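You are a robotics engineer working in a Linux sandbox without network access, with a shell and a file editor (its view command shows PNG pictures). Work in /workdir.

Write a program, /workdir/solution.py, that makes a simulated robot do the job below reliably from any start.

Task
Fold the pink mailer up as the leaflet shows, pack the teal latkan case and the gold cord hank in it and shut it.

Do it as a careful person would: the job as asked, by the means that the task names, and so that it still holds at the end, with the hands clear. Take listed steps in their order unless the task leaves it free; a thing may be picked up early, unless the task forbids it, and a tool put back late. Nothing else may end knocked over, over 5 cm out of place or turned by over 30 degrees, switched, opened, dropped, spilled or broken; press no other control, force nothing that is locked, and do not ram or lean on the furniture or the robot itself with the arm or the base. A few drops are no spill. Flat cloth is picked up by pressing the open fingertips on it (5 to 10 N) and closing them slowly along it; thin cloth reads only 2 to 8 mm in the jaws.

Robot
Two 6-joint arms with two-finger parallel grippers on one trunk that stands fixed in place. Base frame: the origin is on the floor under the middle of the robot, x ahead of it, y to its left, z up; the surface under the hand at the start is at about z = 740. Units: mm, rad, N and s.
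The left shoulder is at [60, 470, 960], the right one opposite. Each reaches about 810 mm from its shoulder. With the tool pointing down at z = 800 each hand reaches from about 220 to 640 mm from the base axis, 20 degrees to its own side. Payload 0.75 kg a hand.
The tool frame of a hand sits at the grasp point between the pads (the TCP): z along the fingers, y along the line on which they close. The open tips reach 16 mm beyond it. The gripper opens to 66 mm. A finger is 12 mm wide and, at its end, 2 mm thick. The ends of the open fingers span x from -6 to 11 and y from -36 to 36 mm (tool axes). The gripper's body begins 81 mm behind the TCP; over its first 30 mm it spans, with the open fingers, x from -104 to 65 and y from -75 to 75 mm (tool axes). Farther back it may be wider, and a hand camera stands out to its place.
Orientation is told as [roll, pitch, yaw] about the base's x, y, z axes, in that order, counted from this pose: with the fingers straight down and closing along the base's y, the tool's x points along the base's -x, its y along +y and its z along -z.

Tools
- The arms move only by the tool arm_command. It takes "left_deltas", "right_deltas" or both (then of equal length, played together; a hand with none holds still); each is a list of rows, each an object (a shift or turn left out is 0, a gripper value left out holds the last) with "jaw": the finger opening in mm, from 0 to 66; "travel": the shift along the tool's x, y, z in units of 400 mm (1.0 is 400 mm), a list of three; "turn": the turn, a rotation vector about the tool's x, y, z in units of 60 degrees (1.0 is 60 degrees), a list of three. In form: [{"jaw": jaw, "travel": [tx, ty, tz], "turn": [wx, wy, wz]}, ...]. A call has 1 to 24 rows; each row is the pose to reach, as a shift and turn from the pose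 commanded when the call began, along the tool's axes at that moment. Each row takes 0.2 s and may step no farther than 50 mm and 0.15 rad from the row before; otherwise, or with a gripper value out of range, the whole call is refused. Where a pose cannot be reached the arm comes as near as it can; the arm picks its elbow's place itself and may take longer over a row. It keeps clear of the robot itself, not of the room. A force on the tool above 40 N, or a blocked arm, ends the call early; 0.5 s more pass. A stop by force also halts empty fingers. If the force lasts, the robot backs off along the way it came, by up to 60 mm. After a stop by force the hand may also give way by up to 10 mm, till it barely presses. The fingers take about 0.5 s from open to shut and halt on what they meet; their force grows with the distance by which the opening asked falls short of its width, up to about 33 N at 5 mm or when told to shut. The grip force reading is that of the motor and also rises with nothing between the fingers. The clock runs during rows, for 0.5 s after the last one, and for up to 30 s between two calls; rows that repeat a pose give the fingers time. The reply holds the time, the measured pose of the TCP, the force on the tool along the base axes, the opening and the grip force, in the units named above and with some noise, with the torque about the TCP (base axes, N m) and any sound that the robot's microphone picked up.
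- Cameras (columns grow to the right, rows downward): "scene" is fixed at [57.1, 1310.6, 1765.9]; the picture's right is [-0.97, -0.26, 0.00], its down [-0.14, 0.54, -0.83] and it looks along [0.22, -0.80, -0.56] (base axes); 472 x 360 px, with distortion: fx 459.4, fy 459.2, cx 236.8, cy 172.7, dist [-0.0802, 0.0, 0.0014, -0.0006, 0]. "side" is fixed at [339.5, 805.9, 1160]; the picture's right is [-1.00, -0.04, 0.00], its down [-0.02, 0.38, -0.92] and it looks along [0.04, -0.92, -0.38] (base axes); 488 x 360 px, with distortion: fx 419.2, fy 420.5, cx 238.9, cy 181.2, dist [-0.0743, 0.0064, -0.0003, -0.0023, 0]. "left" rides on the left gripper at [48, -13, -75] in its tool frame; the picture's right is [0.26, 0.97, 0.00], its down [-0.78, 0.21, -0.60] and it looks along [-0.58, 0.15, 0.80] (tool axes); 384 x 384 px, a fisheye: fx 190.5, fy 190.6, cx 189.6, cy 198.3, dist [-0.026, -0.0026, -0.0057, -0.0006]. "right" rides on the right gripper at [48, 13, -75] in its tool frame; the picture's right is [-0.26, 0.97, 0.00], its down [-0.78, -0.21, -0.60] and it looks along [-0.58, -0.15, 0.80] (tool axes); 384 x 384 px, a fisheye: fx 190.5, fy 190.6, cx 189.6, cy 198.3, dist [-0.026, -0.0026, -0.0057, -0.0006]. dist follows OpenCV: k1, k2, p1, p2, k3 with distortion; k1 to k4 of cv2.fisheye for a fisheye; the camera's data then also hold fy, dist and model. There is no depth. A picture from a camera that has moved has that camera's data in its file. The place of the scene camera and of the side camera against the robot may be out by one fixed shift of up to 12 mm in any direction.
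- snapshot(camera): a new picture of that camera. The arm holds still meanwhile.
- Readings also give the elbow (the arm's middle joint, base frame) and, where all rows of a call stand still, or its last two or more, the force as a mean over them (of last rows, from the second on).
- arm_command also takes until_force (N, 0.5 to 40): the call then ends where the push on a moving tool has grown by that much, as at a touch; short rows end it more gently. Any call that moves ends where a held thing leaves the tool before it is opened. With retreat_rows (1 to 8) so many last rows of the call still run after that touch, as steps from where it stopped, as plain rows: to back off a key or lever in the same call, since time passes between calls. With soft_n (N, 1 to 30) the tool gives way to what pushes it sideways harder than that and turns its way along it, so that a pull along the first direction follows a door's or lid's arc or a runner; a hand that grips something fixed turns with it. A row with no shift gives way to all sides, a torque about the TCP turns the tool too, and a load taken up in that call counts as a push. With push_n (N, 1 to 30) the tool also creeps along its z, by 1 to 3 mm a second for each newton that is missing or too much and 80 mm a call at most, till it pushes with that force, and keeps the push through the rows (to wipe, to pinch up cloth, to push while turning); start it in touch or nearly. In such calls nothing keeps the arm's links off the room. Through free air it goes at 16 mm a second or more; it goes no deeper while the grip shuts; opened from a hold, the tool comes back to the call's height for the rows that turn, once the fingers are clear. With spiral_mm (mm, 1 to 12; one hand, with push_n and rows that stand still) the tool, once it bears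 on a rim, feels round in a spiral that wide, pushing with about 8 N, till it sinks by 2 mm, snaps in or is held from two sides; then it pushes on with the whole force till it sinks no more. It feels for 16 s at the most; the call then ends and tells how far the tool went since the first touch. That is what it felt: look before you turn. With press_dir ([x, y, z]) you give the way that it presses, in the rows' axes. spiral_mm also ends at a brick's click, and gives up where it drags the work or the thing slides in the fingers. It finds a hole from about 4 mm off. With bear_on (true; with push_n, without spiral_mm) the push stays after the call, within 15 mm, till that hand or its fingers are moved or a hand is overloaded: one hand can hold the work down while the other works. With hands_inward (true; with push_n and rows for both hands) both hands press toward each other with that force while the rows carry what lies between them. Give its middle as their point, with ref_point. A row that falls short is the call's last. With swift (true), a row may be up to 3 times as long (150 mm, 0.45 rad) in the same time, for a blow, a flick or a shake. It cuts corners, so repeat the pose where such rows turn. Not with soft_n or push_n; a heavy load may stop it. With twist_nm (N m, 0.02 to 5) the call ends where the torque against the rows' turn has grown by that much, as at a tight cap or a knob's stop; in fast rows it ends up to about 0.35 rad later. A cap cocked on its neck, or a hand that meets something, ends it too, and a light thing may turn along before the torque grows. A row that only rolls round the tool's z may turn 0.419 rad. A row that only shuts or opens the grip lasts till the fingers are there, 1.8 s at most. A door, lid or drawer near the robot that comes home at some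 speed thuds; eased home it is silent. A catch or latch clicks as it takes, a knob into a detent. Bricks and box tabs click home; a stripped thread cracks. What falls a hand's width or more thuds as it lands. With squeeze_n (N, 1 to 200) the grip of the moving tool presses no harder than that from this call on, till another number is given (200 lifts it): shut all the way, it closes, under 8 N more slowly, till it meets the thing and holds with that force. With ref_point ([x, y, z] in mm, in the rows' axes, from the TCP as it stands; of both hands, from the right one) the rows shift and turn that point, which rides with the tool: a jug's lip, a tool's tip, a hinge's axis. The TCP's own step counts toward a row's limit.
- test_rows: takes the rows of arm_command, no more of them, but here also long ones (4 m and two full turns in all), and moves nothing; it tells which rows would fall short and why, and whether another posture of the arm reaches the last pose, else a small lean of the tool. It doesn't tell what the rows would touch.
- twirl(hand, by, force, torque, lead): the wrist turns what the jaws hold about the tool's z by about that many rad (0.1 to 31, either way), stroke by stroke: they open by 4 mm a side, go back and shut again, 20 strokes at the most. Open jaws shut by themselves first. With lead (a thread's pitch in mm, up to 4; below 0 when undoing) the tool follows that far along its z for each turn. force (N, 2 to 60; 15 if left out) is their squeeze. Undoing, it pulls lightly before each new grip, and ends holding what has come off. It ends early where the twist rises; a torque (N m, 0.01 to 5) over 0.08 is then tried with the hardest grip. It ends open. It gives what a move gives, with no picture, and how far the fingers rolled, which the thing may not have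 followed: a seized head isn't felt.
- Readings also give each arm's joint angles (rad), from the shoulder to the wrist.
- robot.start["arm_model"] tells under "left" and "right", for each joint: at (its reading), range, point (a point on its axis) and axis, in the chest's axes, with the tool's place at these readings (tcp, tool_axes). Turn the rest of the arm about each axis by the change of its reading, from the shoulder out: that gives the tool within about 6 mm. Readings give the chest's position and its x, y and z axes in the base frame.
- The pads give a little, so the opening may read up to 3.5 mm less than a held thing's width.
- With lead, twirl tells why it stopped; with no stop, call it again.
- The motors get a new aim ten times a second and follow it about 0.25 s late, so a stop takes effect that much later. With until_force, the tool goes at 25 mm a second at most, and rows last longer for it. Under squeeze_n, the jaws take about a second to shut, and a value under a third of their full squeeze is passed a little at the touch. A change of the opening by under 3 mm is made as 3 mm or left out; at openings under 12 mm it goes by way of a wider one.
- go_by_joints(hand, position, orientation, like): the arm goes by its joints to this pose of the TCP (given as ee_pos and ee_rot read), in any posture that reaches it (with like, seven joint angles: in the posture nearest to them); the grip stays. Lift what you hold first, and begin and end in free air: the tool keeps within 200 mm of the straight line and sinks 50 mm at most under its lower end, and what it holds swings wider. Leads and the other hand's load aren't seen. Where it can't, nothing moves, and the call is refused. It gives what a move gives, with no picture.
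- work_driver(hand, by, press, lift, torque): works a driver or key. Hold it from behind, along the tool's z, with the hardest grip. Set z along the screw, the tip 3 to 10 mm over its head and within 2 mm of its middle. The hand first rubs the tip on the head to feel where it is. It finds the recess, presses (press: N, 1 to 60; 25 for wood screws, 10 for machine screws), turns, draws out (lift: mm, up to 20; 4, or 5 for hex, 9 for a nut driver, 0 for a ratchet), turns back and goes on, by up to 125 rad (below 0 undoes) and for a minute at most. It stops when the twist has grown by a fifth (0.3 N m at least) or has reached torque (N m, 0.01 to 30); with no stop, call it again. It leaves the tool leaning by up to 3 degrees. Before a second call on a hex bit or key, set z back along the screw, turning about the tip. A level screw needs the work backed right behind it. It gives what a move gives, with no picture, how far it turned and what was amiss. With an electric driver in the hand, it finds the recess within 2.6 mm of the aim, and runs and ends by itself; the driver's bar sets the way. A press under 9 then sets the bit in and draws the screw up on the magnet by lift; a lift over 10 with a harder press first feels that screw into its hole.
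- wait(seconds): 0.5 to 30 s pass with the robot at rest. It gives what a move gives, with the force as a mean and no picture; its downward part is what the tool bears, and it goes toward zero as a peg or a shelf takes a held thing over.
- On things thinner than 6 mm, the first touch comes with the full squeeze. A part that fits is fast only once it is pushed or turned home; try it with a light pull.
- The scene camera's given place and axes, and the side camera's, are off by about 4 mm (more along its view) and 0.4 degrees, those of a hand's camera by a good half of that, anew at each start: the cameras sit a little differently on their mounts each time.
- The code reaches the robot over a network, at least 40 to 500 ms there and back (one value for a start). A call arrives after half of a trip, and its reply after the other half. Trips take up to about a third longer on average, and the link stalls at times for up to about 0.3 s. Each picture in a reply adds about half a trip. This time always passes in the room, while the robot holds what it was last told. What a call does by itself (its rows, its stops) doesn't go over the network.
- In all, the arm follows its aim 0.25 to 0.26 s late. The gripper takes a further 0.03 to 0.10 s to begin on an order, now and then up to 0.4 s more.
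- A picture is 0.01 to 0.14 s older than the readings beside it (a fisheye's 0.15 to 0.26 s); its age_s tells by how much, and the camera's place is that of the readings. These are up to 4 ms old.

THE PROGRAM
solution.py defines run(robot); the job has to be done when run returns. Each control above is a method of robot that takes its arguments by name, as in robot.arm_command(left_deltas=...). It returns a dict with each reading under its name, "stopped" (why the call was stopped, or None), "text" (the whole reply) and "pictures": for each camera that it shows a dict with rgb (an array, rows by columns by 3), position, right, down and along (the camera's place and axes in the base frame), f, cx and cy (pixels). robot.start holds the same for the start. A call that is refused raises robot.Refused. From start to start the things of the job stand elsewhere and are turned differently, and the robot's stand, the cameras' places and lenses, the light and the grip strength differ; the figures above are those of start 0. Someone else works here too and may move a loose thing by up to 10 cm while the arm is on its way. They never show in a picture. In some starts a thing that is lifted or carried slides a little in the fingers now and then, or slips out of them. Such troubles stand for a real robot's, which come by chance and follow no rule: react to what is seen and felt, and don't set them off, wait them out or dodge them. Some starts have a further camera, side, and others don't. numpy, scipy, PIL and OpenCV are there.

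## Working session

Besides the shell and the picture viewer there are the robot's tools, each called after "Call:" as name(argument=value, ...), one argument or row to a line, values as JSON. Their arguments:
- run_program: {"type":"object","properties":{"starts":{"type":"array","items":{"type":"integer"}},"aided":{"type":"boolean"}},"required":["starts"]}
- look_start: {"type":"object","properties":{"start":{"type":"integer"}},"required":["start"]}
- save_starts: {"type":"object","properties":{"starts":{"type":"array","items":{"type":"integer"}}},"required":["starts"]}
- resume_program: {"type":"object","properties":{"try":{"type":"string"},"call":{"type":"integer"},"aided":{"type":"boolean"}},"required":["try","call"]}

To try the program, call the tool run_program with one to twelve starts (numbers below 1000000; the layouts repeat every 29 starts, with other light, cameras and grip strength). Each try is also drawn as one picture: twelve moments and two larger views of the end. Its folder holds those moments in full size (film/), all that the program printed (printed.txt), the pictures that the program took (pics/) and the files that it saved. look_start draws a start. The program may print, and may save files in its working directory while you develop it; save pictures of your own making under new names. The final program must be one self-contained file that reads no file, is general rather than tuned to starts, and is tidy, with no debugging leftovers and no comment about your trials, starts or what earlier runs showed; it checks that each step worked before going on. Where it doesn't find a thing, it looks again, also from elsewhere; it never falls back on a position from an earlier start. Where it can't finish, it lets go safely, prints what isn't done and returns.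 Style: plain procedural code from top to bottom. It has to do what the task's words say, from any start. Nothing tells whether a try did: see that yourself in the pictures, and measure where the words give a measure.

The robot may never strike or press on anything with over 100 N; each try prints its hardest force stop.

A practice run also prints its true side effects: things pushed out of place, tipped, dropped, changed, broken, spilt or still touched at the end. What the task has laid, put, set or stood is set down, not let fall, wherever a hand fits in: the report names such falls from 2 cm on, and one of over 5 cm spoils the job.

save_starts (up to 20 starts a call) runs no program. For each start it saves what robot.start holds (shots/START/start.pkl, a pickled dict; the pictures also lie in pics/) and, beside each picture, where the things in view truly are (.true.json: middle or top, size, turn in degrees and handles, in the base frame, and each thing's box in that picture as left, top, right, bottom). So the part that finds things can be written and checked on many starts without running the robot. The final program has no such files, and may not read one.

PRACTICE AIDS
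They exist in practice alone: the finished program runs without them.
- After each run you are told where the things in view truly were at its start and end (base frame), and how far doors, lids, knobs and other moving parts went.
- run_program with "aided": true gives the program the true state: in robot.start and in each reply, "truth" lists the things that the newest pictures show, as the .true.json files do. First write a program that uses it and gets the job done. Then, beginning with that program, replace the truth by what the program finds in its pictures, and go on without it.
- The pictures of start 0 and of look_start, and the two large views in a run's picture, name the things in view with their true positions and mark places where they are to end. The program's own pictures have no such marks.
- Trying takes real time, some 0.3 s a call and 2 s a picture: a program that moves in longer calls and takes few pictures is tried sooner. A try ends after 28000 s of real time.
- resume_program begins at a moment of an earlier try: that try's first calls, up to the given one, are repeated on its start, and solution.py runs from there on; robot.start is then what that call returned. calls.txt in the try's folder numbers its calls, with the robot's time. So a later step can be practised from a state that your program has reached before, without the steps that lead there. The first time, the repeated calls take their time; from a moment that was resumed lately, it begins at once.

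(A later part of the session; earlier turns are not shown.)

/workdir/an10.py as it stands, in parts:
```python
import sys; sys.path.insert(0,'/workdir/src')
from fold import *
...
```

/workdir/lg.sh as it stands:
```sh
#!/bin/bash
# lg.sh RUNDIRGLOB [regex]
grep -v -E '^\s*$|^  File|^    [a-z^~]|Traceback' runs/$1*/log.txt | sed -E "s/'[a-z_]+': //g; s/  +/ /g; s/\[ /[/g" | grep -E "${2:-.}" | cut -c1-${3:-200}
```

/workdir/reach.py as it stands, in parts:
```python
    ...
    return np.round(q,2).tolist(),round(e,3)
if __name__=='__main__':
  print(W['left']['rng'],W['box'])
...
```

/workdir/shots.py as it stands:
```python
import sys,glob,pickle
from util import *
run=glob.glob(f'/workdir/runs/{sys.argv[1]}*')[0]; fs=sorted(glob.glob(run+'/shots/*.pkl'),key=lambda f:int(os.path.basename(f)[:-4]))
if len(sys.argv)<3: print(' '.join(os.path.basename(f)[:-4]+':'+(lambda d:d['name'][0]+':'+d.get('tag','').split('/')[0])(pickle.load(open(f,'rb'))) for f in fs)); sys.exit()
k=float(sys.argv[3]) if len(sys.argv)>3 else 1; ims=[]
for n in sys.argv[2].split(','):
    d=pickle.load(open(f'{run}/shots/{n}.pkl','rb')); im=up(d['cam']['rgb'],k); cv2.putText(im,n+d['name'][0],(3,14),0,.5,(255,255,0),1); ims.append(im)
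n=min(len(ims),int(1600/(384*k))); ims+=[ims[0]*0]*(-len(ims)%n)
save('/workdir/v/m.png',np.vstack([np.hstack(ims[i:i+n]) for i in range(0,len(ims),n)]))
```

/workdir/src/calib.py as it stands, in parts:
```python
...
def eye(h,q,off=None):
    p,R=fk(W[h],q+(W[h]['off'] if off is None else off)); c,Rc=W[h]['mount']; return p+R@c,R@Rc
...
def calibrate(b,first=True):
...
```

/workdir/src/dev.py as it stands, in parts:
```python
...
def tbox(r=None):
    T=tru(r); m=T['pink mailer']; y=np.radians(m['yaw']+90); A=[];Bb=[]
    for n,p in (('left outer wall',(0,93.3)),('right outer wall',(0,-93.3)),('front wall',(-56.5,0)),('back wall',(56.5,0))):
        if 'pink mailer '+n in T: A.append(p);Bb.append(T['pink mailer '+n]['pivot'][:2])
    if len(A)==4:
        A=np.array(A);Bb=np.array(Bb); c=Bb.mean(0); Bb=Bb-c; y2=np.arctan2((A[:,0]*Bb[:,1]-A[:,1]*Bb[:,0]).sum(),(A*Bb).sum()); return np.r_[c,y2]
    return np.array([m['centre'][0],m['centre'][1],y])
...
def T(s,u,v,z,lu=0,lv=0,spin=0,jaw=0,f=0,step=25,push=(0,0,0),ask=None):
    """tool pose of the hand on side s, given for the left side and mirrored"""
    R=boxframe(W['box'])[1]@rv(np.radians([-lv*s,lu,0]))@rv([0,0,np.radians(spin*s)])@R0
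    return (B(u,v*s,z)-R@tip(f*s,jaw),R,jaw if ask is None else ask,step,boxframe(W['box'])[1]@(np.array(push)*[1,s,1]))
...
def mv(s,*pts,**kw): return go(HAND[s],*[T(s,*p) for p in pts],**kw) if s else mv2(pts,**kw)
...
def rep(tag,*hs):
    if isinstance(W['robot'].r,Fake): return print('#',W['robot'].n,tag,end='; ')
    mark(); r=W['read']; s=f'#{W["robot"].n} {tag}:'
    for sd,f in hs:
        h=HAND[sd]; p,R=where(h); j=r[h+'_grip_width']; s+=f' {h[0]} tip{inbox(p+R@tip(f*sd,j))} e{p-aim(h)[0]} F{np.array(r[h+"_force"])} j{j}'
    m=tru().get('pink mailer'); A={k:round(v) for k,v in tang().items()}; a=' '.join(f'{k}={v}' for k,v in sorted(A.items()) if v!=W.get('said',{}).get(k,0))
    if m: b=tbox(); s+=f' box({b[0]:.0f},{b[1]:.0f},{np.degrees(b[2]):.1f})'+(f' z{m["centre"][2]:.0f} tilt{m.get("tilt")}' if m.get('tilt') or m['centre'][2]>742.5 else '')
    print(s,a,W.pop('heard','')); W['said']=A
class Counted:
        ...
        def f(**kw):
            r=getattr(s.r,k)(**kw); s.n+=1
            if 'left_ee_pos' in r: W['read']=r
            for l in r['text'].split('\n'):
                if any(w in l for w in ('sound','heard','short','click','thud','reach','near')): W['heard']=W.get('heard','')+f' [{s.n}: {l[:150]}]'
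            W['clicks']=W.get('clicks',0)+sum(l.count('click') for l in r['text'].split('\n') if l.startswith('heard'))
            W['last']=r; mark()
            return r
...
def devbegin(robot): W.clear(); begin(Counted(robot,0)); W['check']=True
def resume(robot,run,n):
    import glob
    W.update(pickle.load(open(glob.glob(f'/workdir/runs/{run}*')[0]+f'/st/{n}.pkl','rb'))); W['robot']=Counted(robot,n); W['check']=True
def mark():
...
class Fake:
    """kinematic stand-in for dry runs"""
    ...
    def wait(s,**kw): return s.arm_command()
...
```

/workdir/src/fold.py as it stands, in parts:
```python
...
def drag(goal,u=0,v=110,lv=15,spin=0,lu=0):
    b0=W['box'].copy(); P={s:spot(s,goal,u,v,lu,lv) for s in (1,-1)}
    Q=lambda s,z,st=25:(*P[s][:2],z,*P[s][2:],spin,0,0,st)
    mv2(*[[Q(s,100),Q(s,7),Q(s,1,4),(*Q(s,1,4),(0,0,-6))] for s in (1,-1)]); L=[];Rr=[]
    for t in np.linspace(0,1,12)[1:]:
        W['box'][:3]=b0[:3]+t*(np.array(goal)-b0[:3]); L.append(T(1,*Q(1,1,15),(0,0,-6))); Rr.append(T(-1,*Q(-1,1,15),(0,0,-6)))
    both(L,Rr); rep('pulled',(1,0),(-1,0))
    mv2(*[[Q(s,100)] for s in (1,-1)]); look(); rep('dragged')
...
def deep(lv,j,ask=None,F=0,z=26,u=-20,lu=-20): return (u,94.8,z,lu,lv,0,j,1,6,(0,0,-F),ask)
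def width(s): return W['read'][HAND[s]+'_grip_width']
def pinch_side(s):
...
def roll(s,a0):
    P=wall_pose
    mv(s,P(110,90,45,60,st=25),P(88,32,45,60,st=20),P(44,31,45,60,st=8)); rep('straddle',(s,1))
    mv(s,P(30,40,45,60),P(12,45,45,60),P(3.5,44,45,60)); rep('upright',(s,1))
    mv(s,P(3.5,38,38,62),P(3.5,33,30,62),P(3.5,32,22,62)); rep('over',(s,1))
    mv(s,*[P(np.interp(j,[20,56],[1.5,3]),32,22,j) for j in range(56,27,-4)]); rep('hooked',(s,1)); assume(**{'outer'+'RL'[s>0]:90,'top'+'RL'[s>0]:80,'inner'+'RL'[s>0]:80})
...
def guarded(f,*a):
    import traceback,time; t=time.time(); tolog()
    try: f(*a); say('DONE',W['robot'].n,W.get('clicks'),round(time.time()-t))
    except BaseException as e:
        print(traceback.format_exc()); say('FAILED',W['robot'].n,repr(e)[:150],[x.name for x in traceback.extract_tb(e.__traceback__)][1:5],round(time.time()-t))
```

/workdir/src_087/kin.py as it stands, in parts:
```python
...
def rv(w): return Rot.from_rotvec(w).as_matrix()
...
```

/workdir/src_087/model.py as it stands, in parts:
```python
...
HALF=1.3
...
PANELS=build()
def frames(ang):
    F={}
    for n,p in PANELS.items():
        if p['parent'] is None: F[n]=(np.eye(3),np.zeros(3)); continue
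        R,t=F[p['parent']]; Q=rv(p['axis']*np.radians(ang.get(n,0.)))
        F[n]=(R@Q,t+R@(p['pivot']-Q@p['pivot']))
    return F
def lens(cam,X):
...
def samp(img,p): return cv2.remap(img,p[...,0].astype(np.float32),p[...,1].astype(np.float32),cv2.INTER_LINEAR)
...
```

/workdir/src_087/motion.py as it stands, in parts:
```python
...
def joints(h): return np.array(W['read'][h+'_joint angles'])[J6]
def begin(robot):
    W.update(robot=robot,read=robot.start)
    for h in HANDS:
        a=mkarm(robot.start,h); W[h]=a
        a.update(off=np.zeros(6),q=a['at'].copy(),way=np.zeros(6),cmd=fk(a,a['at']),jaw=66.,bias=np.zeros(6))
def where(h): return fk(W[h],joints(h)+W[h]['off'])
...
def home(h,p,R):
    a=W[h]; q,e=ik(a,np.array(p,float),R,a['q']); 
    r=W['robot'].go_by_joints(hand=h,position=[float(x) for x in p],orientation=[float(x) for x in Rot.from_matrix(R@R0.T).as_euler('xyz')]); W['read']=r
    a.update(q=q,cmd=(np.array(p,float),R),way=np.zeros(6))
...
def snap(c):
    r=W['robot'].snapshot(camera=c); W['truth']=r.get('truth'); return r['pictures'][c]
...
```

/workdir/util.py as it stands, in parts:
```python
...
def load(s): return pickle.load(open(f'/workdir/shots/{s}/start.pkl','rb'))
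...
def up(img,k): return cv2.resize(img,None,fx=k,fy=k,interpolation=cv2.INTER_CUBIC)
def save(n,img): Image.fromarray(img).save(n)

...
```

Call:
resume_program(
  try="071_start18",
  call=101,
  aided=true,
)

```text
start 18: the program ran to its end; ended at 848 s after 171 calls; force stops 0; side effects: none; picture: runs/091_start18/film.png
truly, at the start (base frame, mm): pink mailer middle [314.0, 49.0, 741.0], turned -91.0 degrees; teal latkan case middle [396.0, 345.0, 749.0], turned 25.0 degrees; pink mailer inside top [318.0, 49.0, 743.0], turned -91.0 degrees; gold cord hank middle [410.0, -287.0, 748.0], turned -156.0 degrees; pink mailer left back ear middle [404.0, 162.0, 741.0], turned to 0.0 degrees (shut 90.0, open 0.0); pink mailer left outer wall middle [317.0, 174.0, 741.0], turned to -0.0 degrees (shut 90.0, open 0.0); pink mailer left wall top middle [318.0, 209.0, 741.0], turned to 0.0 degrees (shut 90.0, open 0.0); pink mailer left inner wall middle [319.0, 243.0, 741.0], turned to 0.0 degrees (shut 90.0, open 0.0); pink mailer left lid wing middle [492.0, 150.0, 741.0], turned to 0.0 degrees (shut 90.0, open 0.0); pink mailer back wall middle [402.0, 47.0, 741.0], turned to -0.0 degrees (shut 90.0, open 0.0); pink mailer left front ear middle [231.0, 166.0, 741.0], turned to -0.0 degrees (shut 90.0, open 0.0); pink mailer lid middle [489.0, 45.0, 741.0], turned to -0.0 degrees (shut 90.0, open 0.0); pink mailer right outer wall middle [311.0, -76.0, 741.0], turned to -0.0 degrees (shut 90.0, open 0.0); pink mailer right wall top middle [310.0, -111.0, 741.0], turned to 0.0 degrees (shut 90.0, open 0.0); pink mailer right front ear middle [225.0, -64.0, 741.0], turned to -0.0 degrees (shut 90.0, open 0.0); pink mailer right inner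 wall middle [309.0, -145.0, 741.0], turned to 0.0 degrees (shut 90.0, open 0.0)
truly, at the end (base frame, mm): pink mailer middle [326.0, 5.0, 741.0], turned -98.0 degrees; teal latkan case middle [348.0, -2.0, 752.0], turned -9.0 degrees; pink mailer inside top [330.0, 4.0, 743.0], turned -98.0 degrees; gold cord hank middle [353.0, -5.0, 769.0], turned -7.0 degrees; pink mailer right wall top middle [313.0, -84.0, 805.0], turned to 83.7 degrees (shut 90.0, open 0.0); pink mailer left wall top middle [339.0, 94.0, 804.0], turned to 93.2 degrees (shut 90.0, open 0.0); pink mailer right lid wing middle [315.0, -76.0, 779.0], turned to 91.0 degrees (shut 90.0, open 0.0); pink mailer right outer wall middle [312.0, -88.0, 773.0], turned to 89.6 degrees (shut 90.0, open 0.0); pink mailer right inner wall middle [313.0, -81.0, 774.0], turned to 95.6 degrees (shut 90.0, open 0.0); pink mailer left lid wing middle [339.0, 85.0, 779.0], turned to 92.9 degrees (shut 90.0, open 0.0); pink mailer left outer wall middle [340.0, 97.0, 773.0], turned to 89.6 degrees (shut 90.0, open 0.0); pink mailer right back ear middle [343.0, -89.0, 771.0], turned to 89.5 degrees (shut 90.0, open 0.0); pink mailer right front ear middle [281.0, -80.0, 772.0], turned to 89.5 degrees (shut 90.0, open 0.0); pink mailer left inner wall middle [339.0, 91.0, 773.0], turned to 86.9 degrees (shut 90.0, open 0.0); pink mailer left back ear middle [370.0, 89.0, 771.0], turned to 89.5 degrees (shut 90.0, open 0.0); pink mailer lid middle [326.0, 5.0, 802.0], turned to 91.0 degrees (shut 90.0, open 0.0)
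truly, parts that move: pink mailer left back ear turns from 90 (shut) to 0 (open) degrees: 0 at the start, 0 to 90.5 on the way, 89.5 at the end; pink mailer left outer wall turns from 90 (shut) to 0 (open) degrees: -0 at the start, -0 to 90.4 on the way, 89.6 at the end; pink mailer left wall top turns from 90 (shut) to 0 (open) degrees: 0 at the start, 0 to 99.4 on the way, 93.2 at the end; pink mailer left inner wall turns from 90 (shut) to 0 (open) degrees: 0 at the start, -9.1 to 110.8 on the way, 86.9 at the end; pink mailer left lid wing turns from 90 (shut) to 0 (open) degrees: 0 at the start, -1 to 155.5 on the way, 92.9 at the end; pink mailer back wall turns from 90 (shut) to 0 (open) degrees: -0 at the start, -0 to 91.2 on the way, 91.2 at the end; pink mailer left front ear turns from 90 (shut) to 0 (open) degrees: -0 at the start, -0 to 90.1 on the way, 89.5 at the end; pink mailer lid turns from 90 (shut) to 0 (open) degrees: -0 at the start, -5.2 to 91.2 on the way, 91 at the end
DONE 272 4 615
```

```bash
cd /workdir && ./lg.sh 091 'raised|free|toggle|stroke|open|up:|packed|lid|lam|end|wing:|FAIL|heard' | sed -E 's/[lr] tip\[[^]]*\] e\[[^]]*\] F\[[^]]*\] //g'; python3 shots.py 091
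```

```text
#109 raised: j1.8 j0.0 box(364,5,-0.9) innerL=-8 outerL=80 topL=45 
#114 free: box(364,5,-1.0) innerL=-4 outerL=43 topL=73 
#123 raised: j1.8 j66.0 box(367,0,-4.0) back=89 bearR=77 
#132 toggle: j23.4 box(365,-3,-3.0) innerL=69 topL=92 
#133 toggle: j19.8 box(365,-3,-3.0) innerL=86 topL=80 
#134 toggle: j9.0 box(366,-3,-3.0) innerL=111 topL=69 
#137 stroke: j9.0 box(365,1,-4.0) z742 tilt1 bearR=76 innerL=100 outerR=1 topL=80 [137: heard: click, click]
#149 raised: j2.1 j8.4 box(362,2,-6.0) z744 tilt2 bearR=89 fearR=89 innerL=94 innerR=-
#154 free: box(362,3,-6.0) z742 tilt1 back=90 fearR=87 innerR=0 outerR=42 topL=87 topR=66 
#161 toggle: j22.8 box(364,5,-5.0) innerR=64 topR=97 
#162 toggle: j22.5 box(364,5,-5.0) innerR=66 topR=96 
#163 toggle: j20.7 box(364,5,-5.0) innerR=77 outerR=90 topR=87 
#164 toggle: j17.1 box(364,5,-5.0) innerR=92 topR=77 
#165 toggle: j9.0 box(365,5,-5.0) innerR=110 topL=88 topR=70 
#168 stroke: j9.0 box(360,1,-6.0) innerL=92 innerR=100 topR=81 [168: heard: click, click]
#170 stroke: j8.7 box(359,0,-6.0) z743 tilt1 innerL=90 innerR=98 topL=90 topR=83 
#171 open: j29.7 box(359,0,-6.0) z743 tilt1 innerR=96 topL=91 topR=84 
#173 stroke: j9.0 box(360,2,-5.0) innerL=87 topL=93 
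#174 open: j30.0 box(359,4,-5.9) 
#178 up: box(359,4,-6.0) 
#184 gripped: j44.7 box(359,4,-5.9) lid=0 
#189 packed: box(359,4,-6.0) lid=-1 
#204 packed: box(360,4,-6.0) lid=-2 
#210 front held: j1.8 box(358,4,-6.0) lid=-1 
#215 gripped: j1.8 box(357,4,-6.0) front=89 lid=0 wingL=0 
#216 twist: j2.1 j1.8 box(357,4,-6.3) back=88 lid=1 wingL=52 
#217 twist: j2.1 j1.8 box(357,4,-6.0) z742 tilt1 back=89 front=90 lid=0 wingL=91 
#218 over: j40.2 j1.8 box(357,4,-6.0) back=88 front=89 lid=-5 wingL=152 
#220 wing: box(357,3,-5.9) back=89 lid=-1 
#234 twist: j2.1 j1.8 box(357,3,-7.0) lid=0 wingR=51 
#235 twist: j2.1 j1.8 box(357,1,-8.0) z744 tilt2 front=90 lid=-1 wingR=89 
#236 over: j40.2 j1.8 box(357,2,-8.0) front=88 lid=-5 wingR=150 
#238 wing: box(356,2,-7.5) back=89 
#246 gripped: j2.1 box(356,3,-8.0) back=90 front=89 lid=2 tuck=-1 wingR=91 
#247 bent: j2.1 box(357,3,-8.0) z747 tilt5 lid=11 tuck=75 
#251 free: box(356,4,-9.0) lid=0 tuck=43 
#253 swept: j62.1 box(356,4,-9.0) lid=7 tuck=93 
#254 vee: j34.2 box(359,3,-9.0) lid=2 tuck=133 
#256 lid: j31.5 box(342,5,-10.0) back=91 lid=12 tuck=147 
#257 lid: j31.8 box(336,5,-10.0) lid=34 tuck=149 
lam 33.6 r 70.23886799802568 a0 37.384434564141586
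 near at #260 of 20 rows: {'l fing-lid': (-7, 12), 'l fing-tuck': (-2, 10)}
#260 lid: j31.8 box(330,4,-10.0) lid=67 tuck=144 
#261 opened: j58.8 box(327,4,-9.0) lid=65 tuck=105 
#262 down: j58.8 box(326,5,-9.0) lid=79 tuck=99 
#263 down: j58.8 box(326,5,-8.0) lid=85 tuck=95 
#264 down: j58.5 box(326,5,-8.0) lid=88 tuck=91 
#265 down: j58.8 box(326,5,-8.0) lid=91 tuck=89 
#272 end: box(326,5,-8.0) 
103:l:part 104:r:part 113:l:raise_outer 114:r:raise_outer 117:l:side_walls 118:r:side_walls 124:l:hold_back 125:r:hold_back 145:l:side_walls 146:r:side_walls 153:l:raise_outer 154:r:raise_outer 177:l:side_walls 178:r:side_walls 180:l:pack_both 182:l:grab 191:l:pack_both 192:r:pack_both 194:r:pack_both 196:r:grab 206:l:pack_both 207:r:pack_both 211:l:closing 212:r:closing 224:l:closing 225:r:closing 229:l:closing 230:r:closing 242:l:closing 243:r:closing 250:l:break_tuck 251:r:break_tuck 258:l:shut_lid 259:r:shut_lid 270:l:closing 271:r:closing
```

```bash
cd /workdir
cat > src/track.py <<'E'
from model import *
NAMES=list(PANELS); HINGES=NAMES[1:]
def family(n): return [n]+[m for k,p in PANELS.items() if p['parent']==n for m in family(k)]
MOVES=np.array([[k in family(n) for k in NAMES] for n in HINGES])
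SHEET=np.full((460,420),-1,np.int16)
for i,p in enumerate(PANELS.values()): cv2.fillPoly(SHEET,[np.round((p['poly'][:,:2]+[125,230])*16).astype(np.int32)],i,shift=4)
def sheet(X): return SHEET[np.clip(np.round(X[...,1]+230).astype(int),0,459),np.clip(np.round(X[...,0]+125).astype(int),0,419)]
def rims(step=5):
    out=[]
    for i,p in enumerate(PANELS.values()):
        Q=p['poly']; sg=np.sign(np.cross(Q,np.roll(Q,-1,0))[:,2].sum())
        for a,b in zip(Q,np.roll(Q,-1,0)):
            L=np.linalg.norm(b-a); k=max(1,int(L/step)); n=sg*np.cross((b-a)/L,[0,0,1])
            out+=[(a+(b-a)*(j+.5)/k,n,i) for j in range(k)]
    X,N,I=map(np.array,zip(*out)); J=sheet(X+2*N); kin=np.array([j>=0 and (PANELS[NAMES[j]]['parent']==NAMES[i] or PANELS[NAMES[i]]['parent']==NAMES[j]) for i,j in zip(I,J)])
    return X,N,I,~kin
RX,RN,RI,FREE=rims()
def unit(v): return v/(np.linalg.norm(v,axis=-1,keepdims=True)+1e-9)
def dot(a,b): return (a*b).sum(-1)
def prepare(cam,c,R):
    im=cv2.GaussianBlur(cam['rgb'].astype(np.float32),(0,0),.8); br=im.max(2)
    dark=cv2.morphologyEx((br<.27*np.percentile(br,90)).astype(np.uint8),cv2.MORPH_OPEN,np.ones((4,4),np.uint8))
    return dict(cam=cam,c=c,R=R,pink=(im[...,0]*.6+im[...,2]*.4-im[...,1])/(br+20),light=np.log(br+20),clear=1-cv2.dilate(dark,np.ones((5,5),np.uint8)).astype(np.float32))
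def stack(ang):
    F=frames(ang); return np.array([F[n][0] for n in NAMES]),np.array([F[n][1] for n in NAMES])
def first_hit(RS,TS,c,X):
    """for rays from c through the points X: how far along the nearest panel lies (1 = at the point)"""
    o=np.einsum('kji,kj->ki',RS,c-TS)[:,None]; d=(X-c)@RS; t=-o[...,2]/(d[...,2]+1e-9)
    on=(sheet(o+np.clip(t,-9,9)[...,None]*d)==np.arange(len(NAMES))[:,None])&(t>0)
    return np.where(on,t,np.inf).min(0)
def local(v,b):
    RB=rv([0,0,b[2]]); return RB.T@(v['c']-[b[0],b[1],b[3]]),RB.T@v['R']
def edges(v,b,RS,TS,pick=slice(None)):
    """the model's edges that this view shows: points, outward directions, panels, and which stand against the background"""
    c,R=local(v,b); I=RI[pick]; Q=RS[I]; X=np.einsum('nij,nj->ni',Q,RX[pick])+TS[I]; n=np.einsum('nij,nj->ni',Q,RN[pick]); m=Q[:,:,2]
    d=X-c; far=np.linalg.norm(d,axis=1); d=d/far[:,None]; w=np.cross(np.cross(n,m),d); span=np.linalg.norm(w,axis=1); w=unit(w)*np.sign(dot(w,n))[:,None]
    rim=X+HALF*m*np.sign(dot(w,m))[:,None]; gap=(1+far/80)[:,None]
    outer=np.isinf(np.minimum(first_hit(RS,TS,c,rim+w*gap),first_hit(RS,TS,c,rim+w*.8)))
    seen=np.minimum(first_hit(RS,TS,c,X+w*gap),first_hit(RS,TS,c,X-w*gap))>1-12/far
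    ok=(outer|(seen&FREE[pick]))&(d@R[:,2]>.45)&(span>.3)
    return np.where(outer[:,None],rim,X)[ok],w[ok],I[ok],outer[ok]
def pixels(v,b,X,w):
    c,R=local(v,b); f=lambda X:lens(v['cam'],(X-c)@R); p=f(X); t=unit(f(X+np.cross(w,unit(X-c)))-p); n=np.c_[t[:,1],-t[:,0]]; k=dot(f(X+w)-p,n)
    return p,n*np.sign(k)[:,None],np.abs(k)
def contrast(v,p,n,outer,s):
    """edge strength (0 to about 1) at offsets s along the normals, and where the view is clear"""
    Q=p[:,None]+s[:,None]*n[:,None]; h=1.5*n[:,None]
    dp=samp(v['pink'],Q-h)-samp(v['pink'],Q+h); dl=samp(v['light'],Q-h)-samp(v['light'],Q+h)
    clear=samp(v['clear'],Q)>.9
    return np.where(outer[:,None],dp/.13,np.hypot(dp/.1,dl/.3))*clear,clear
def support(views,b,ang,pick):
    RS,TS=stack(ang); total=0
    for v in views:
        X,w,I,outer=edges(v,b,RS,TS,pick)
        if not len(X): continue
        p,n,k=pixels(v,b,X,w); g,clear=contrast(v,p,n,outer,np.arange(-1.5,1.6,.75)); ok=clear.all(1)
        bare=samp(v['pink'],(p-4*n)[None])[0]<.06
        total+=((np.clip(g.max(1),0,1)-.4-.5*bare)*ok).sum()
    return total
def scan(views,b,ang,name,values,guess):
    pick=np.isin(RI,[NAMES.index(n) for n in family(name)])
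    return max(values,key=lambda a:support(views,b,{**ang,name:a},pick)-abs(a-guess)/30)
def search(views,b,ang,reach,turn,step):
    """the shift and turn that best lays the model's outline on the pink"""
    RS,TS=stack(ang); g=np.arange(-reach,reach+1,step); S=np.array([(x,y,0) for x in g for y in g]); T=np.arange(-turn,turn+1e-6,step/150); score=np.zeros((len(T),len(S)))
    for v in views:
        X,w,I,outer=edges(v,b,RS,TS); X,w=X[outer][::2],w[outer][::2]; c,R=local(v,b)
        if not len(X): continue
        mask=cv2.GaussianBlur(np.clip((v['pink']-.05)/.1,0,1)*v['clear']+.5*(1-v['clear']),(0,0),step/4)-.5
        for i,t in enumerate(T):
            for sg in (1,-1): score[i]+=sg*samp(mask,lens(v['cam'],((X-sg*step*w)@rv([0,0,t]).T+S[:,None]-c)@R)).sum(1)
    i,j=np.unravel_index((score-.03*np.linalg.norm(S,axis=1)).argmax(),score.shape)
    return b+np.r_[(rv([0,0,b[2]])@S[j])[:2],T[i],0]
def refine(views,b,ang,slack,ranges):
    b=b.copy(); a0=np.array([ang[n] for n in HINGES]); a=a0.copy(); stiff=np.r_[.01,.01,.01,np.array([slack[n] for n in HINGES],float)**-2]
    for Wd in ranges:
        RS,TS=stack(dict(zip(HINGES,a))); J=[];E=[];K=[];asked=0
        axis=np.array([RS[i+1]@PANELS[n]['axis'] for i,n in enumerate(HINGES)]); pivot=np.array([RS[i+1]@PANELS[n]['pivot']+TS[i+1] for i,n in enumerate(HINGES)])
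        for v in views:
            X,w,I,outer=edges(v,b,RS,TS)
            if not len(X): continue
            p,n,k=pixels(v,b,X,w); s=np.arange(-Wd,Wd+.01,.25); g,clear=contrast(v,p,n,outer,s)
            i=(g*np.exp(-.5*(s/Wd)**2)).argmax(1); use=(g[np.arange(len(i)),i]>.45)&clear[:,len(s)//2]; asked+=(clear.all(1)&outer).sum()
            arm=np.cross(axis[:,None],X-pivot[:,None])*MOVES[:,I,None]
            J.append((np.c_[w[:,:2],np.cross(X,w)[:,2]*np.pi/180,dot(arm,w).T*np.pi/180]*k[:,None])[use]); E.append(s[i][use]); K.append(np.where(outer,1,.25)[use])
        J,E,K=np.vstack(J),np.concatenate(E),np.concatenate(K); x=np.zeros(len(stiff))
        for it in range(5):
            wt=K/(1+((E-J@x)/(.3+Wd/5))**2)/(1+Wd/2)**2
            x=np.linalg.solve(J.T@(J*wt[:,None])+np.diag(stiff),J.T@(wt*E)-stiff*np.r_[0,0,0,a-a0])
        b[:3]+=np.r_[(rv([0,0,b[2]])@[x[0],x[1],0])[:2],np.radians(x[2])]; a+=x[3:]
    return b,dict(zip(HINGES,a)),((np.abs(E-J@x)<1.5)&(K==1)).sum()/max(asked,30)
def track(views,b,ang,expect,reach=24):
    ang={**ang,**expect}; slack={n:12 if n in expect else 3 if abs(ang[n])>6 else .7 for n in HINGES}
    b=search(views,b,ang,reach,reach/130,6); b,_,fit=refine(views,b,ang,slack,(8,5))
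    for n in expect: ang[n]=scan(views,b,ang,n,range(0,150,3),expect[n])
    return refine(views,b,ang,slack,(5,3,2,2))
E
cat > tt.py <<'E'
import sys,glob,pickle,os,time; sys.path.insert(0,'src')
from dev import *
from track import *
from util import save,up
def groups(run):
    fs=sorted(glob.glob(glob.glob(f'runs/{run}*')[0]+'/shots/*.pkl'),key=lambda f:int(os.path.basename(f)[:-4])); D=[(int(os.path.basename(f)[:-4]),pickle.load(open(f,'rb'))) for f in fs]
    return [(n,[d,e]) for (n,d),(m,e) in zip(D,D[1:]) if m==n+1 and d['name']=='left' and e['name']=='right']
def mkviews(G):
    V=[]
    for d in G: W.update({h:d['W'][h] for h in HANDS}); V.append(prepare(d['cam'],*eye(d['name'],d['q'])))
    return V
def draw(V,b,ang,k=2):
    ims=[]
    for v in V:
        im=up(v['cam']['rgb'],k); X,w,I,o=edges(v,b,*stack(ang))
        if len(X):
            for q,oo in zip(pixels(v,b,X,w)[0],o): cv2.circle(im,tuple(np.round((q+.5)*k-.5).astype(int).tolist()),1,(0,0,255) if oo else (0,255,0),-1)
        ims.append(im[:int(300*k)])
    return np.hstack(ims)
if __name__=='__main__':
    rng=np.random.default_rng(0); want=sys.argv[2].split(',') if len(sys.argv)>2 else None; ims=[]; prev={}
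    for n,G in groups(sys.argv[1]):
        tr={h:G[1]['ang'].get(h,0.) for h in HINGES}; ch=[h for h in HINGES if abs(tr[h]-prev.get(h,tr[h]))>8]; prev=tr
        if want and str(n) not in want: continue
        V=mkviews(G); bt=np.r_[G[1]['tbox']+G[1]['W']['delta'],G[1]['box'][3]]; t=time.time()
        b,a,fit=track(V,bt+np.r_[rng.uniform(-12,12,2),rng.uniform(-.08,.08),0],{h:tr[h]+rng.normal()*2*(abs(tr[h])>6) for h in HINGES},{h:tr[h]+rng.normal()*6 for h in ch})
        print(n,G[0].get('tag','')[:10],((b-bt)[:3]*[1,1,57.3]),f'fit {fit:.2f} {time.time()-t:.1f}s',' '.join(f"{h}{'*'*(h in ch)}={tr[h]:.0f}{a[h]-tr[h]:+.0f}" for h in HINGES if abs(a[h]-tr[h])>2.5 or h in ch))
        if want: ims.append(draw(V,b,a))
    if ims: save('v/m.png',np.vstack(ims))
E
python3 tt.py 088_start5; python3 tt.py 091
```

```text
20 opening/gu [-1.3 -0.6 -0.1] fit 1.01 0.1s 
26 drag/openi [-2.9  0.1  0.4] fit 0.97 0.1s 
45 lift_edge/ [-1.7 -3.4 -0.7] fit 0.69 0.1s 
50 lift_edge/ [-2.  -3.  -0.6] fit 0.72 0.1s bearL*=15-1
58 back_ears [-3.2  2.2  0.2] fit 1.01 0.1s bearL*=84+2
65 lift_edge/ [-1.9 -1.  -0. ] fit 0.72 0.1s bearL=84-3 bearR*=9+4
70 lift_edge/ [-2.  -0.6 -0.1] fit 0.76 0.1s bearR*=20+2
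78 back_ears [-3.2  1.4  0.1] fit 1.00 0.1s bearR*=93-0
91 back_set [-2.7  1.3 -0.5] fit 0.86 0.3s back*=44-1 bearR*=83+0
97 drag [-3.3  1.4 -0.1] fit 0.90 0.1s 
110 front_lift [-1.7  3.8 -0.3] fit 0.97 0.1s front*=9-2 bearR=83+5
120 front_exit [-3.1  1.3 -0.3] fit 0.87 0.2s front*=81+3
133 front_ear [-3.4  1.2 -0. ] fit 0.85 0.1s front=81+3 fearL*=88-1
103 part/guard [-1.  -1.5  0.5] fit 0.86 0.1s front=86+3 topL=76+3 bearR=84-3 topR=70+4
113 raise_oute [-1.9 -0.8  0.8] fit 0.98 0.1s front=86+3 outerL*=43+1
117 side_walls [-0.4  2.   0.4] fit 0.73 0.1s front=86+4 back=42+3 fearL=88+3 bearL=89+3 outerL=43+5 topR=70+3
124 hold_back/ [ 1.5 -1.   1.2] fit 0.84 0.2s back*=89+2 bearL=89+3 topR=70+4
145 side_walls [-0.2  3.8  1. ] fit 0.83 0.3s outerL*=90+4 topL*=84-64 innerL*=96-19
153 raise_oute [0.4 2.7 0.8] fit 0.84 0.1s bearL=90-4 outerR*=42+0
177 side_walls [ 1.5 -2.9  0.5] fit 0.66 0.3s outerL=90-6 fearR=90+3 outerR*=90-0 topR*=84-6 innerR*=96+3
191 pack_both/ [ 3.3  2.3 -0.5] fit 0.70 0.1s fearL=90+3 fearR=90-4 outerR=90-4 innerR=96-4
206 pack_both/ [5.8 2.3 0.1] fit 0.75 0.1s back=90+3 fearL=90+4 outerR=90-9 topR=84+3 innerR=96-3
211 closing/pa [ 0.8 -4.4  1.1] fit 0.99 0.1s front=90+3 fearL=90+3 topL=93-4 innerL=87-3 outerR=90+6 topR=84-3
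224 closing/pa [-3.3  0.   1.9] fit 0.80 0.1s wingL*=93-5
229 closing/pa [ 1.9  2.3 -1.2] fit 1.01 0.1s wingL=93-3 bearR=90+3
242 closing/pa [-2.1 -0.   2. ] fit 0.74 0.1s back=89+3 bearR=90+3 wingR*=91+0
250 break_tuck [0.5 0.7 0.1] fit 0.99 0.1s tuck*=43-4 outerL=90+3 topL=93-3 wingL=93+5
258 shut_lid/c [-1.8  0.5  0.2] fit 0.96 0.2s lid*=34+1 tuck*=149-4 bearL=90-3 fearR=90-3
270 closing/pa [ 0.7 -2.7 -0.3] fit 0.87 0.2s lid*=91-12 tuck*=89+7 outerL=90-4 fearR=90+3
```

```bash
cd /workdir && python3 tt.py 091 206,270 >/dev/null
```

```text
(no output)
```

View /workdir/v/m.png

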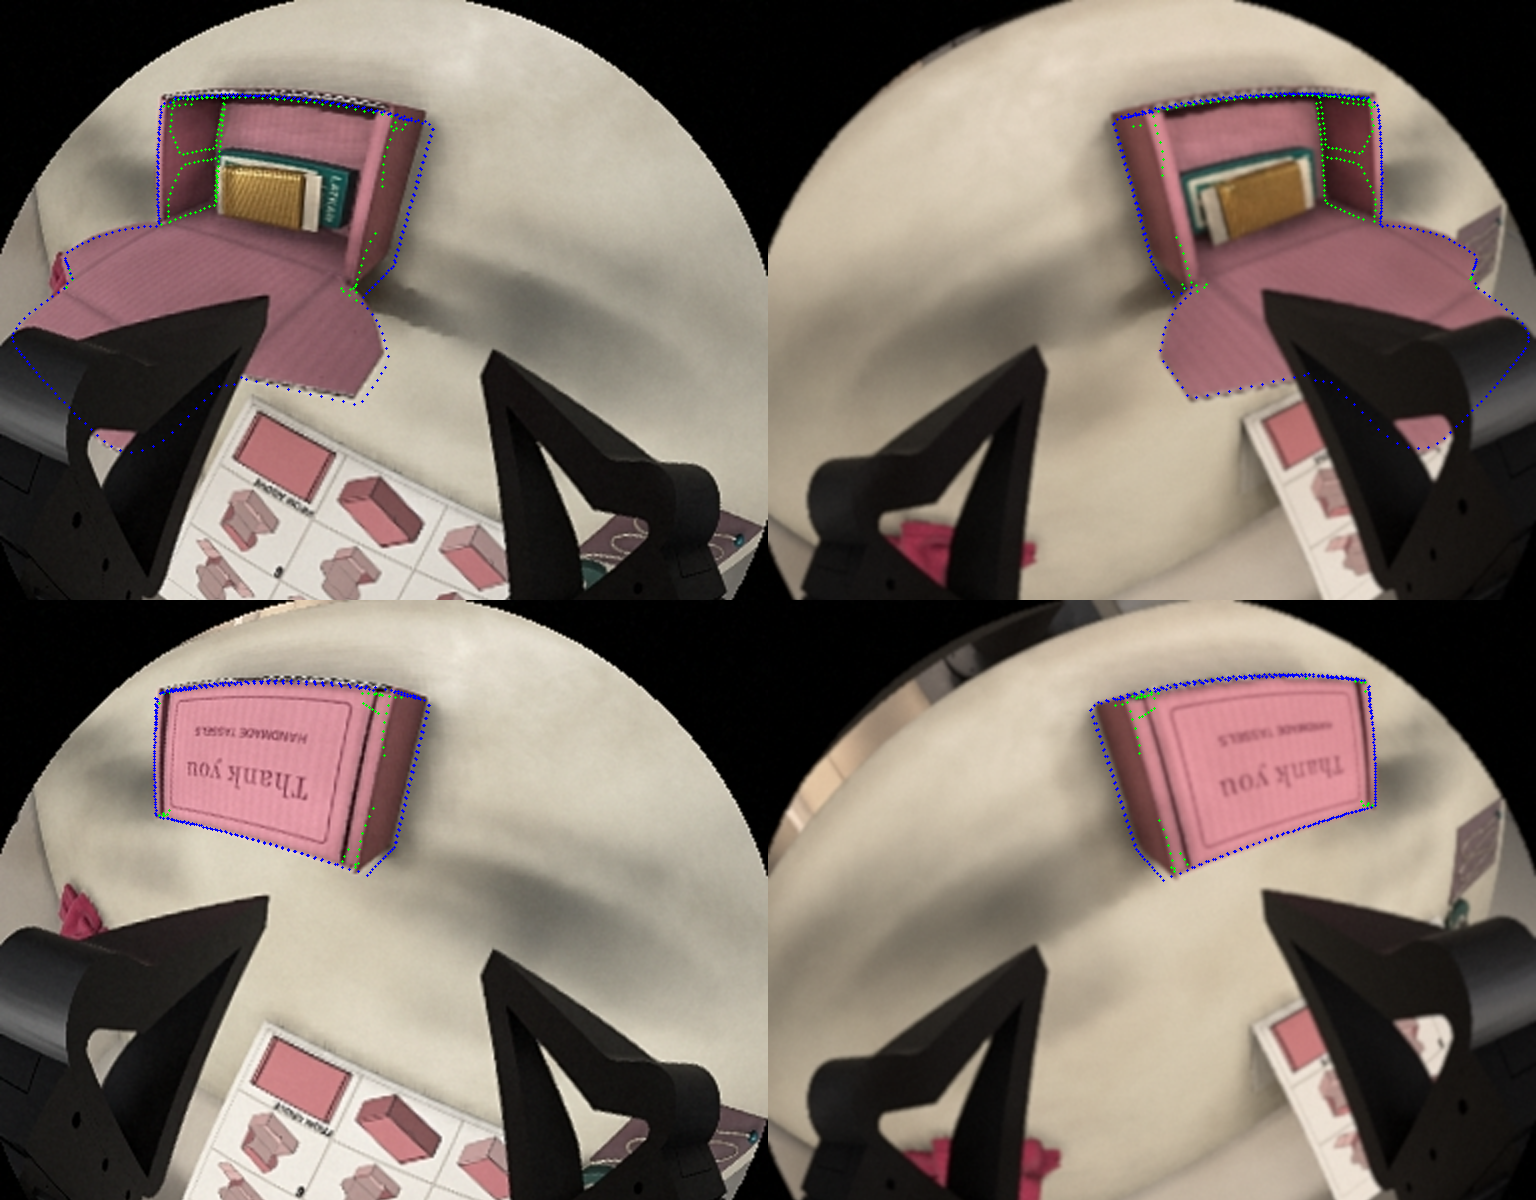

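```bash
cd /workdir
cat > solution.py <<'E'
import sys; sys.path.insert(0,'/workdir/src')
from fold import *
def part(robot):
    devbegin(robot); b=tbox()
    for h in HANDS: home(h,[350,SIDE[h]*200,900],R0)
    calibrate(b); W['delta']=W['box'][:3]-tbox(); D=[]
    def rec(kind,pic):
        for h in HANDS:
            cam=snap(h) if pic else None
            D.append(dict(kind=kind,h=h,cam=cam,q=joints(h),want=W[h]['q'].copy(),way=W[h]['way'].copy(),push=W[h].get('push'),bend=W[h].get('bend'),F=W['read'][h+'_force'],jaw=W['read'][h+'_grip_width'],tbox=tbox(),cmd=W[h]['cmd']))
    drag([320,0,0]); rep('at'); W['box'][:3]=tbox()+W['delta']
    for p in [(0,145,175,-10,20,0),(30,120,90,0,10,0),(60,130,170,5,15,-40),(-20,110,40,-15,5,30),(70,110,120,0,0,0),(0,130,120,-10,10,70),(20,150,60,0,30,0),(0,130,110,-10,10,-80),(-30,120,200,-20,10,0),(40,100,30,-10,-3,0),(0,145,175,-10,20,0),(50,170,100,10,25,20)]:
        mv(0,p+(66,)); rec('early' if len(D)<8 else 'move',len(D)<8); W['robot'].wait(seconds=.6); rec('view',True)
    for u,v,lu,lv,sp in [(0,110,0,0,0),(30,110,0,15,0),(-30,130,-12,5,0),(20,190,0,25,0),(-80,110,-8,10,90)]:
        mv(0,(u,v,60,lu,lv,sp,0),(u,v,9,lu,lv,sp,0),(u,v,2,lu,lv,sp,0,0,3))
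        for F in (4,10,18): mv(0,*[(u,v,2,lu,lv,sp,0,0,3,(0,0,-F))]*3); rec('touch',F!=10)
        mv(0,(u,v,5,lu,lv,sp,0),(u,v,60,lu,lv,sp,0))
    pickle.dump((D,{h:W[h] for h in HANDS},W['box']),open('cal.pkl','wb'))
def run(robot): guarded(part,robot)
E
python3 - <<'E'
import sys; sys.path.insert(0,'/workdir/src'); sys.path.insert(0,'/workdir')
from fold import *
from util import load
S=load(10)
class R: start=S; Refused=Exception
begin(Counted(Fake(S),0)); W['box']=np.array([325,0,0,741.3]); W['check']=True; W['tang']={}
for h in HANDS: W[h]['q']=ik(W[h],np.array([350,SIDE[h]*200,900.]),R0,W[h]['q'])[0]
for p in [(0,145,175,-10,20,0),(30,120,90,0,10,0),(60,130,170,5,15,-40),(-20,110,40,-15,5,30),(70,110,120,0,0,0),(0,130,120,-10,10,70),(20,150,60,0,30,0),(0,130,110,-10,10,-80),(-30,120,200,-20,10,0),(40,100,30,-10,-3,0),(0,145,175,-10,20,0),(50,170,100,10,25,20)]: mv(0,p+(66,))
for u,v,lu,lv,sp in [(0,110,0,0,0),(30,110,0,15,0),(-30,130,-12,5,0),(20,190,0,25,0),(-80,110,-8,10,90)]: mv(0,(u,v,60,lu,lv,sp,0),(u,v,2,lu,lv,sp,0),(u,v,60,lu,lv,sp,0))
E
```

```text
   near at #17 of 22 rows: {'l platform': (-4, 18), 'r platform': (-4, 18)}
```

```bash
cd /workdir && sed -i 's/(-80,110,-8,10,90)\]:/(-40,130,0,10,90)]:/' solution.py
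```

```text
(no output)
```

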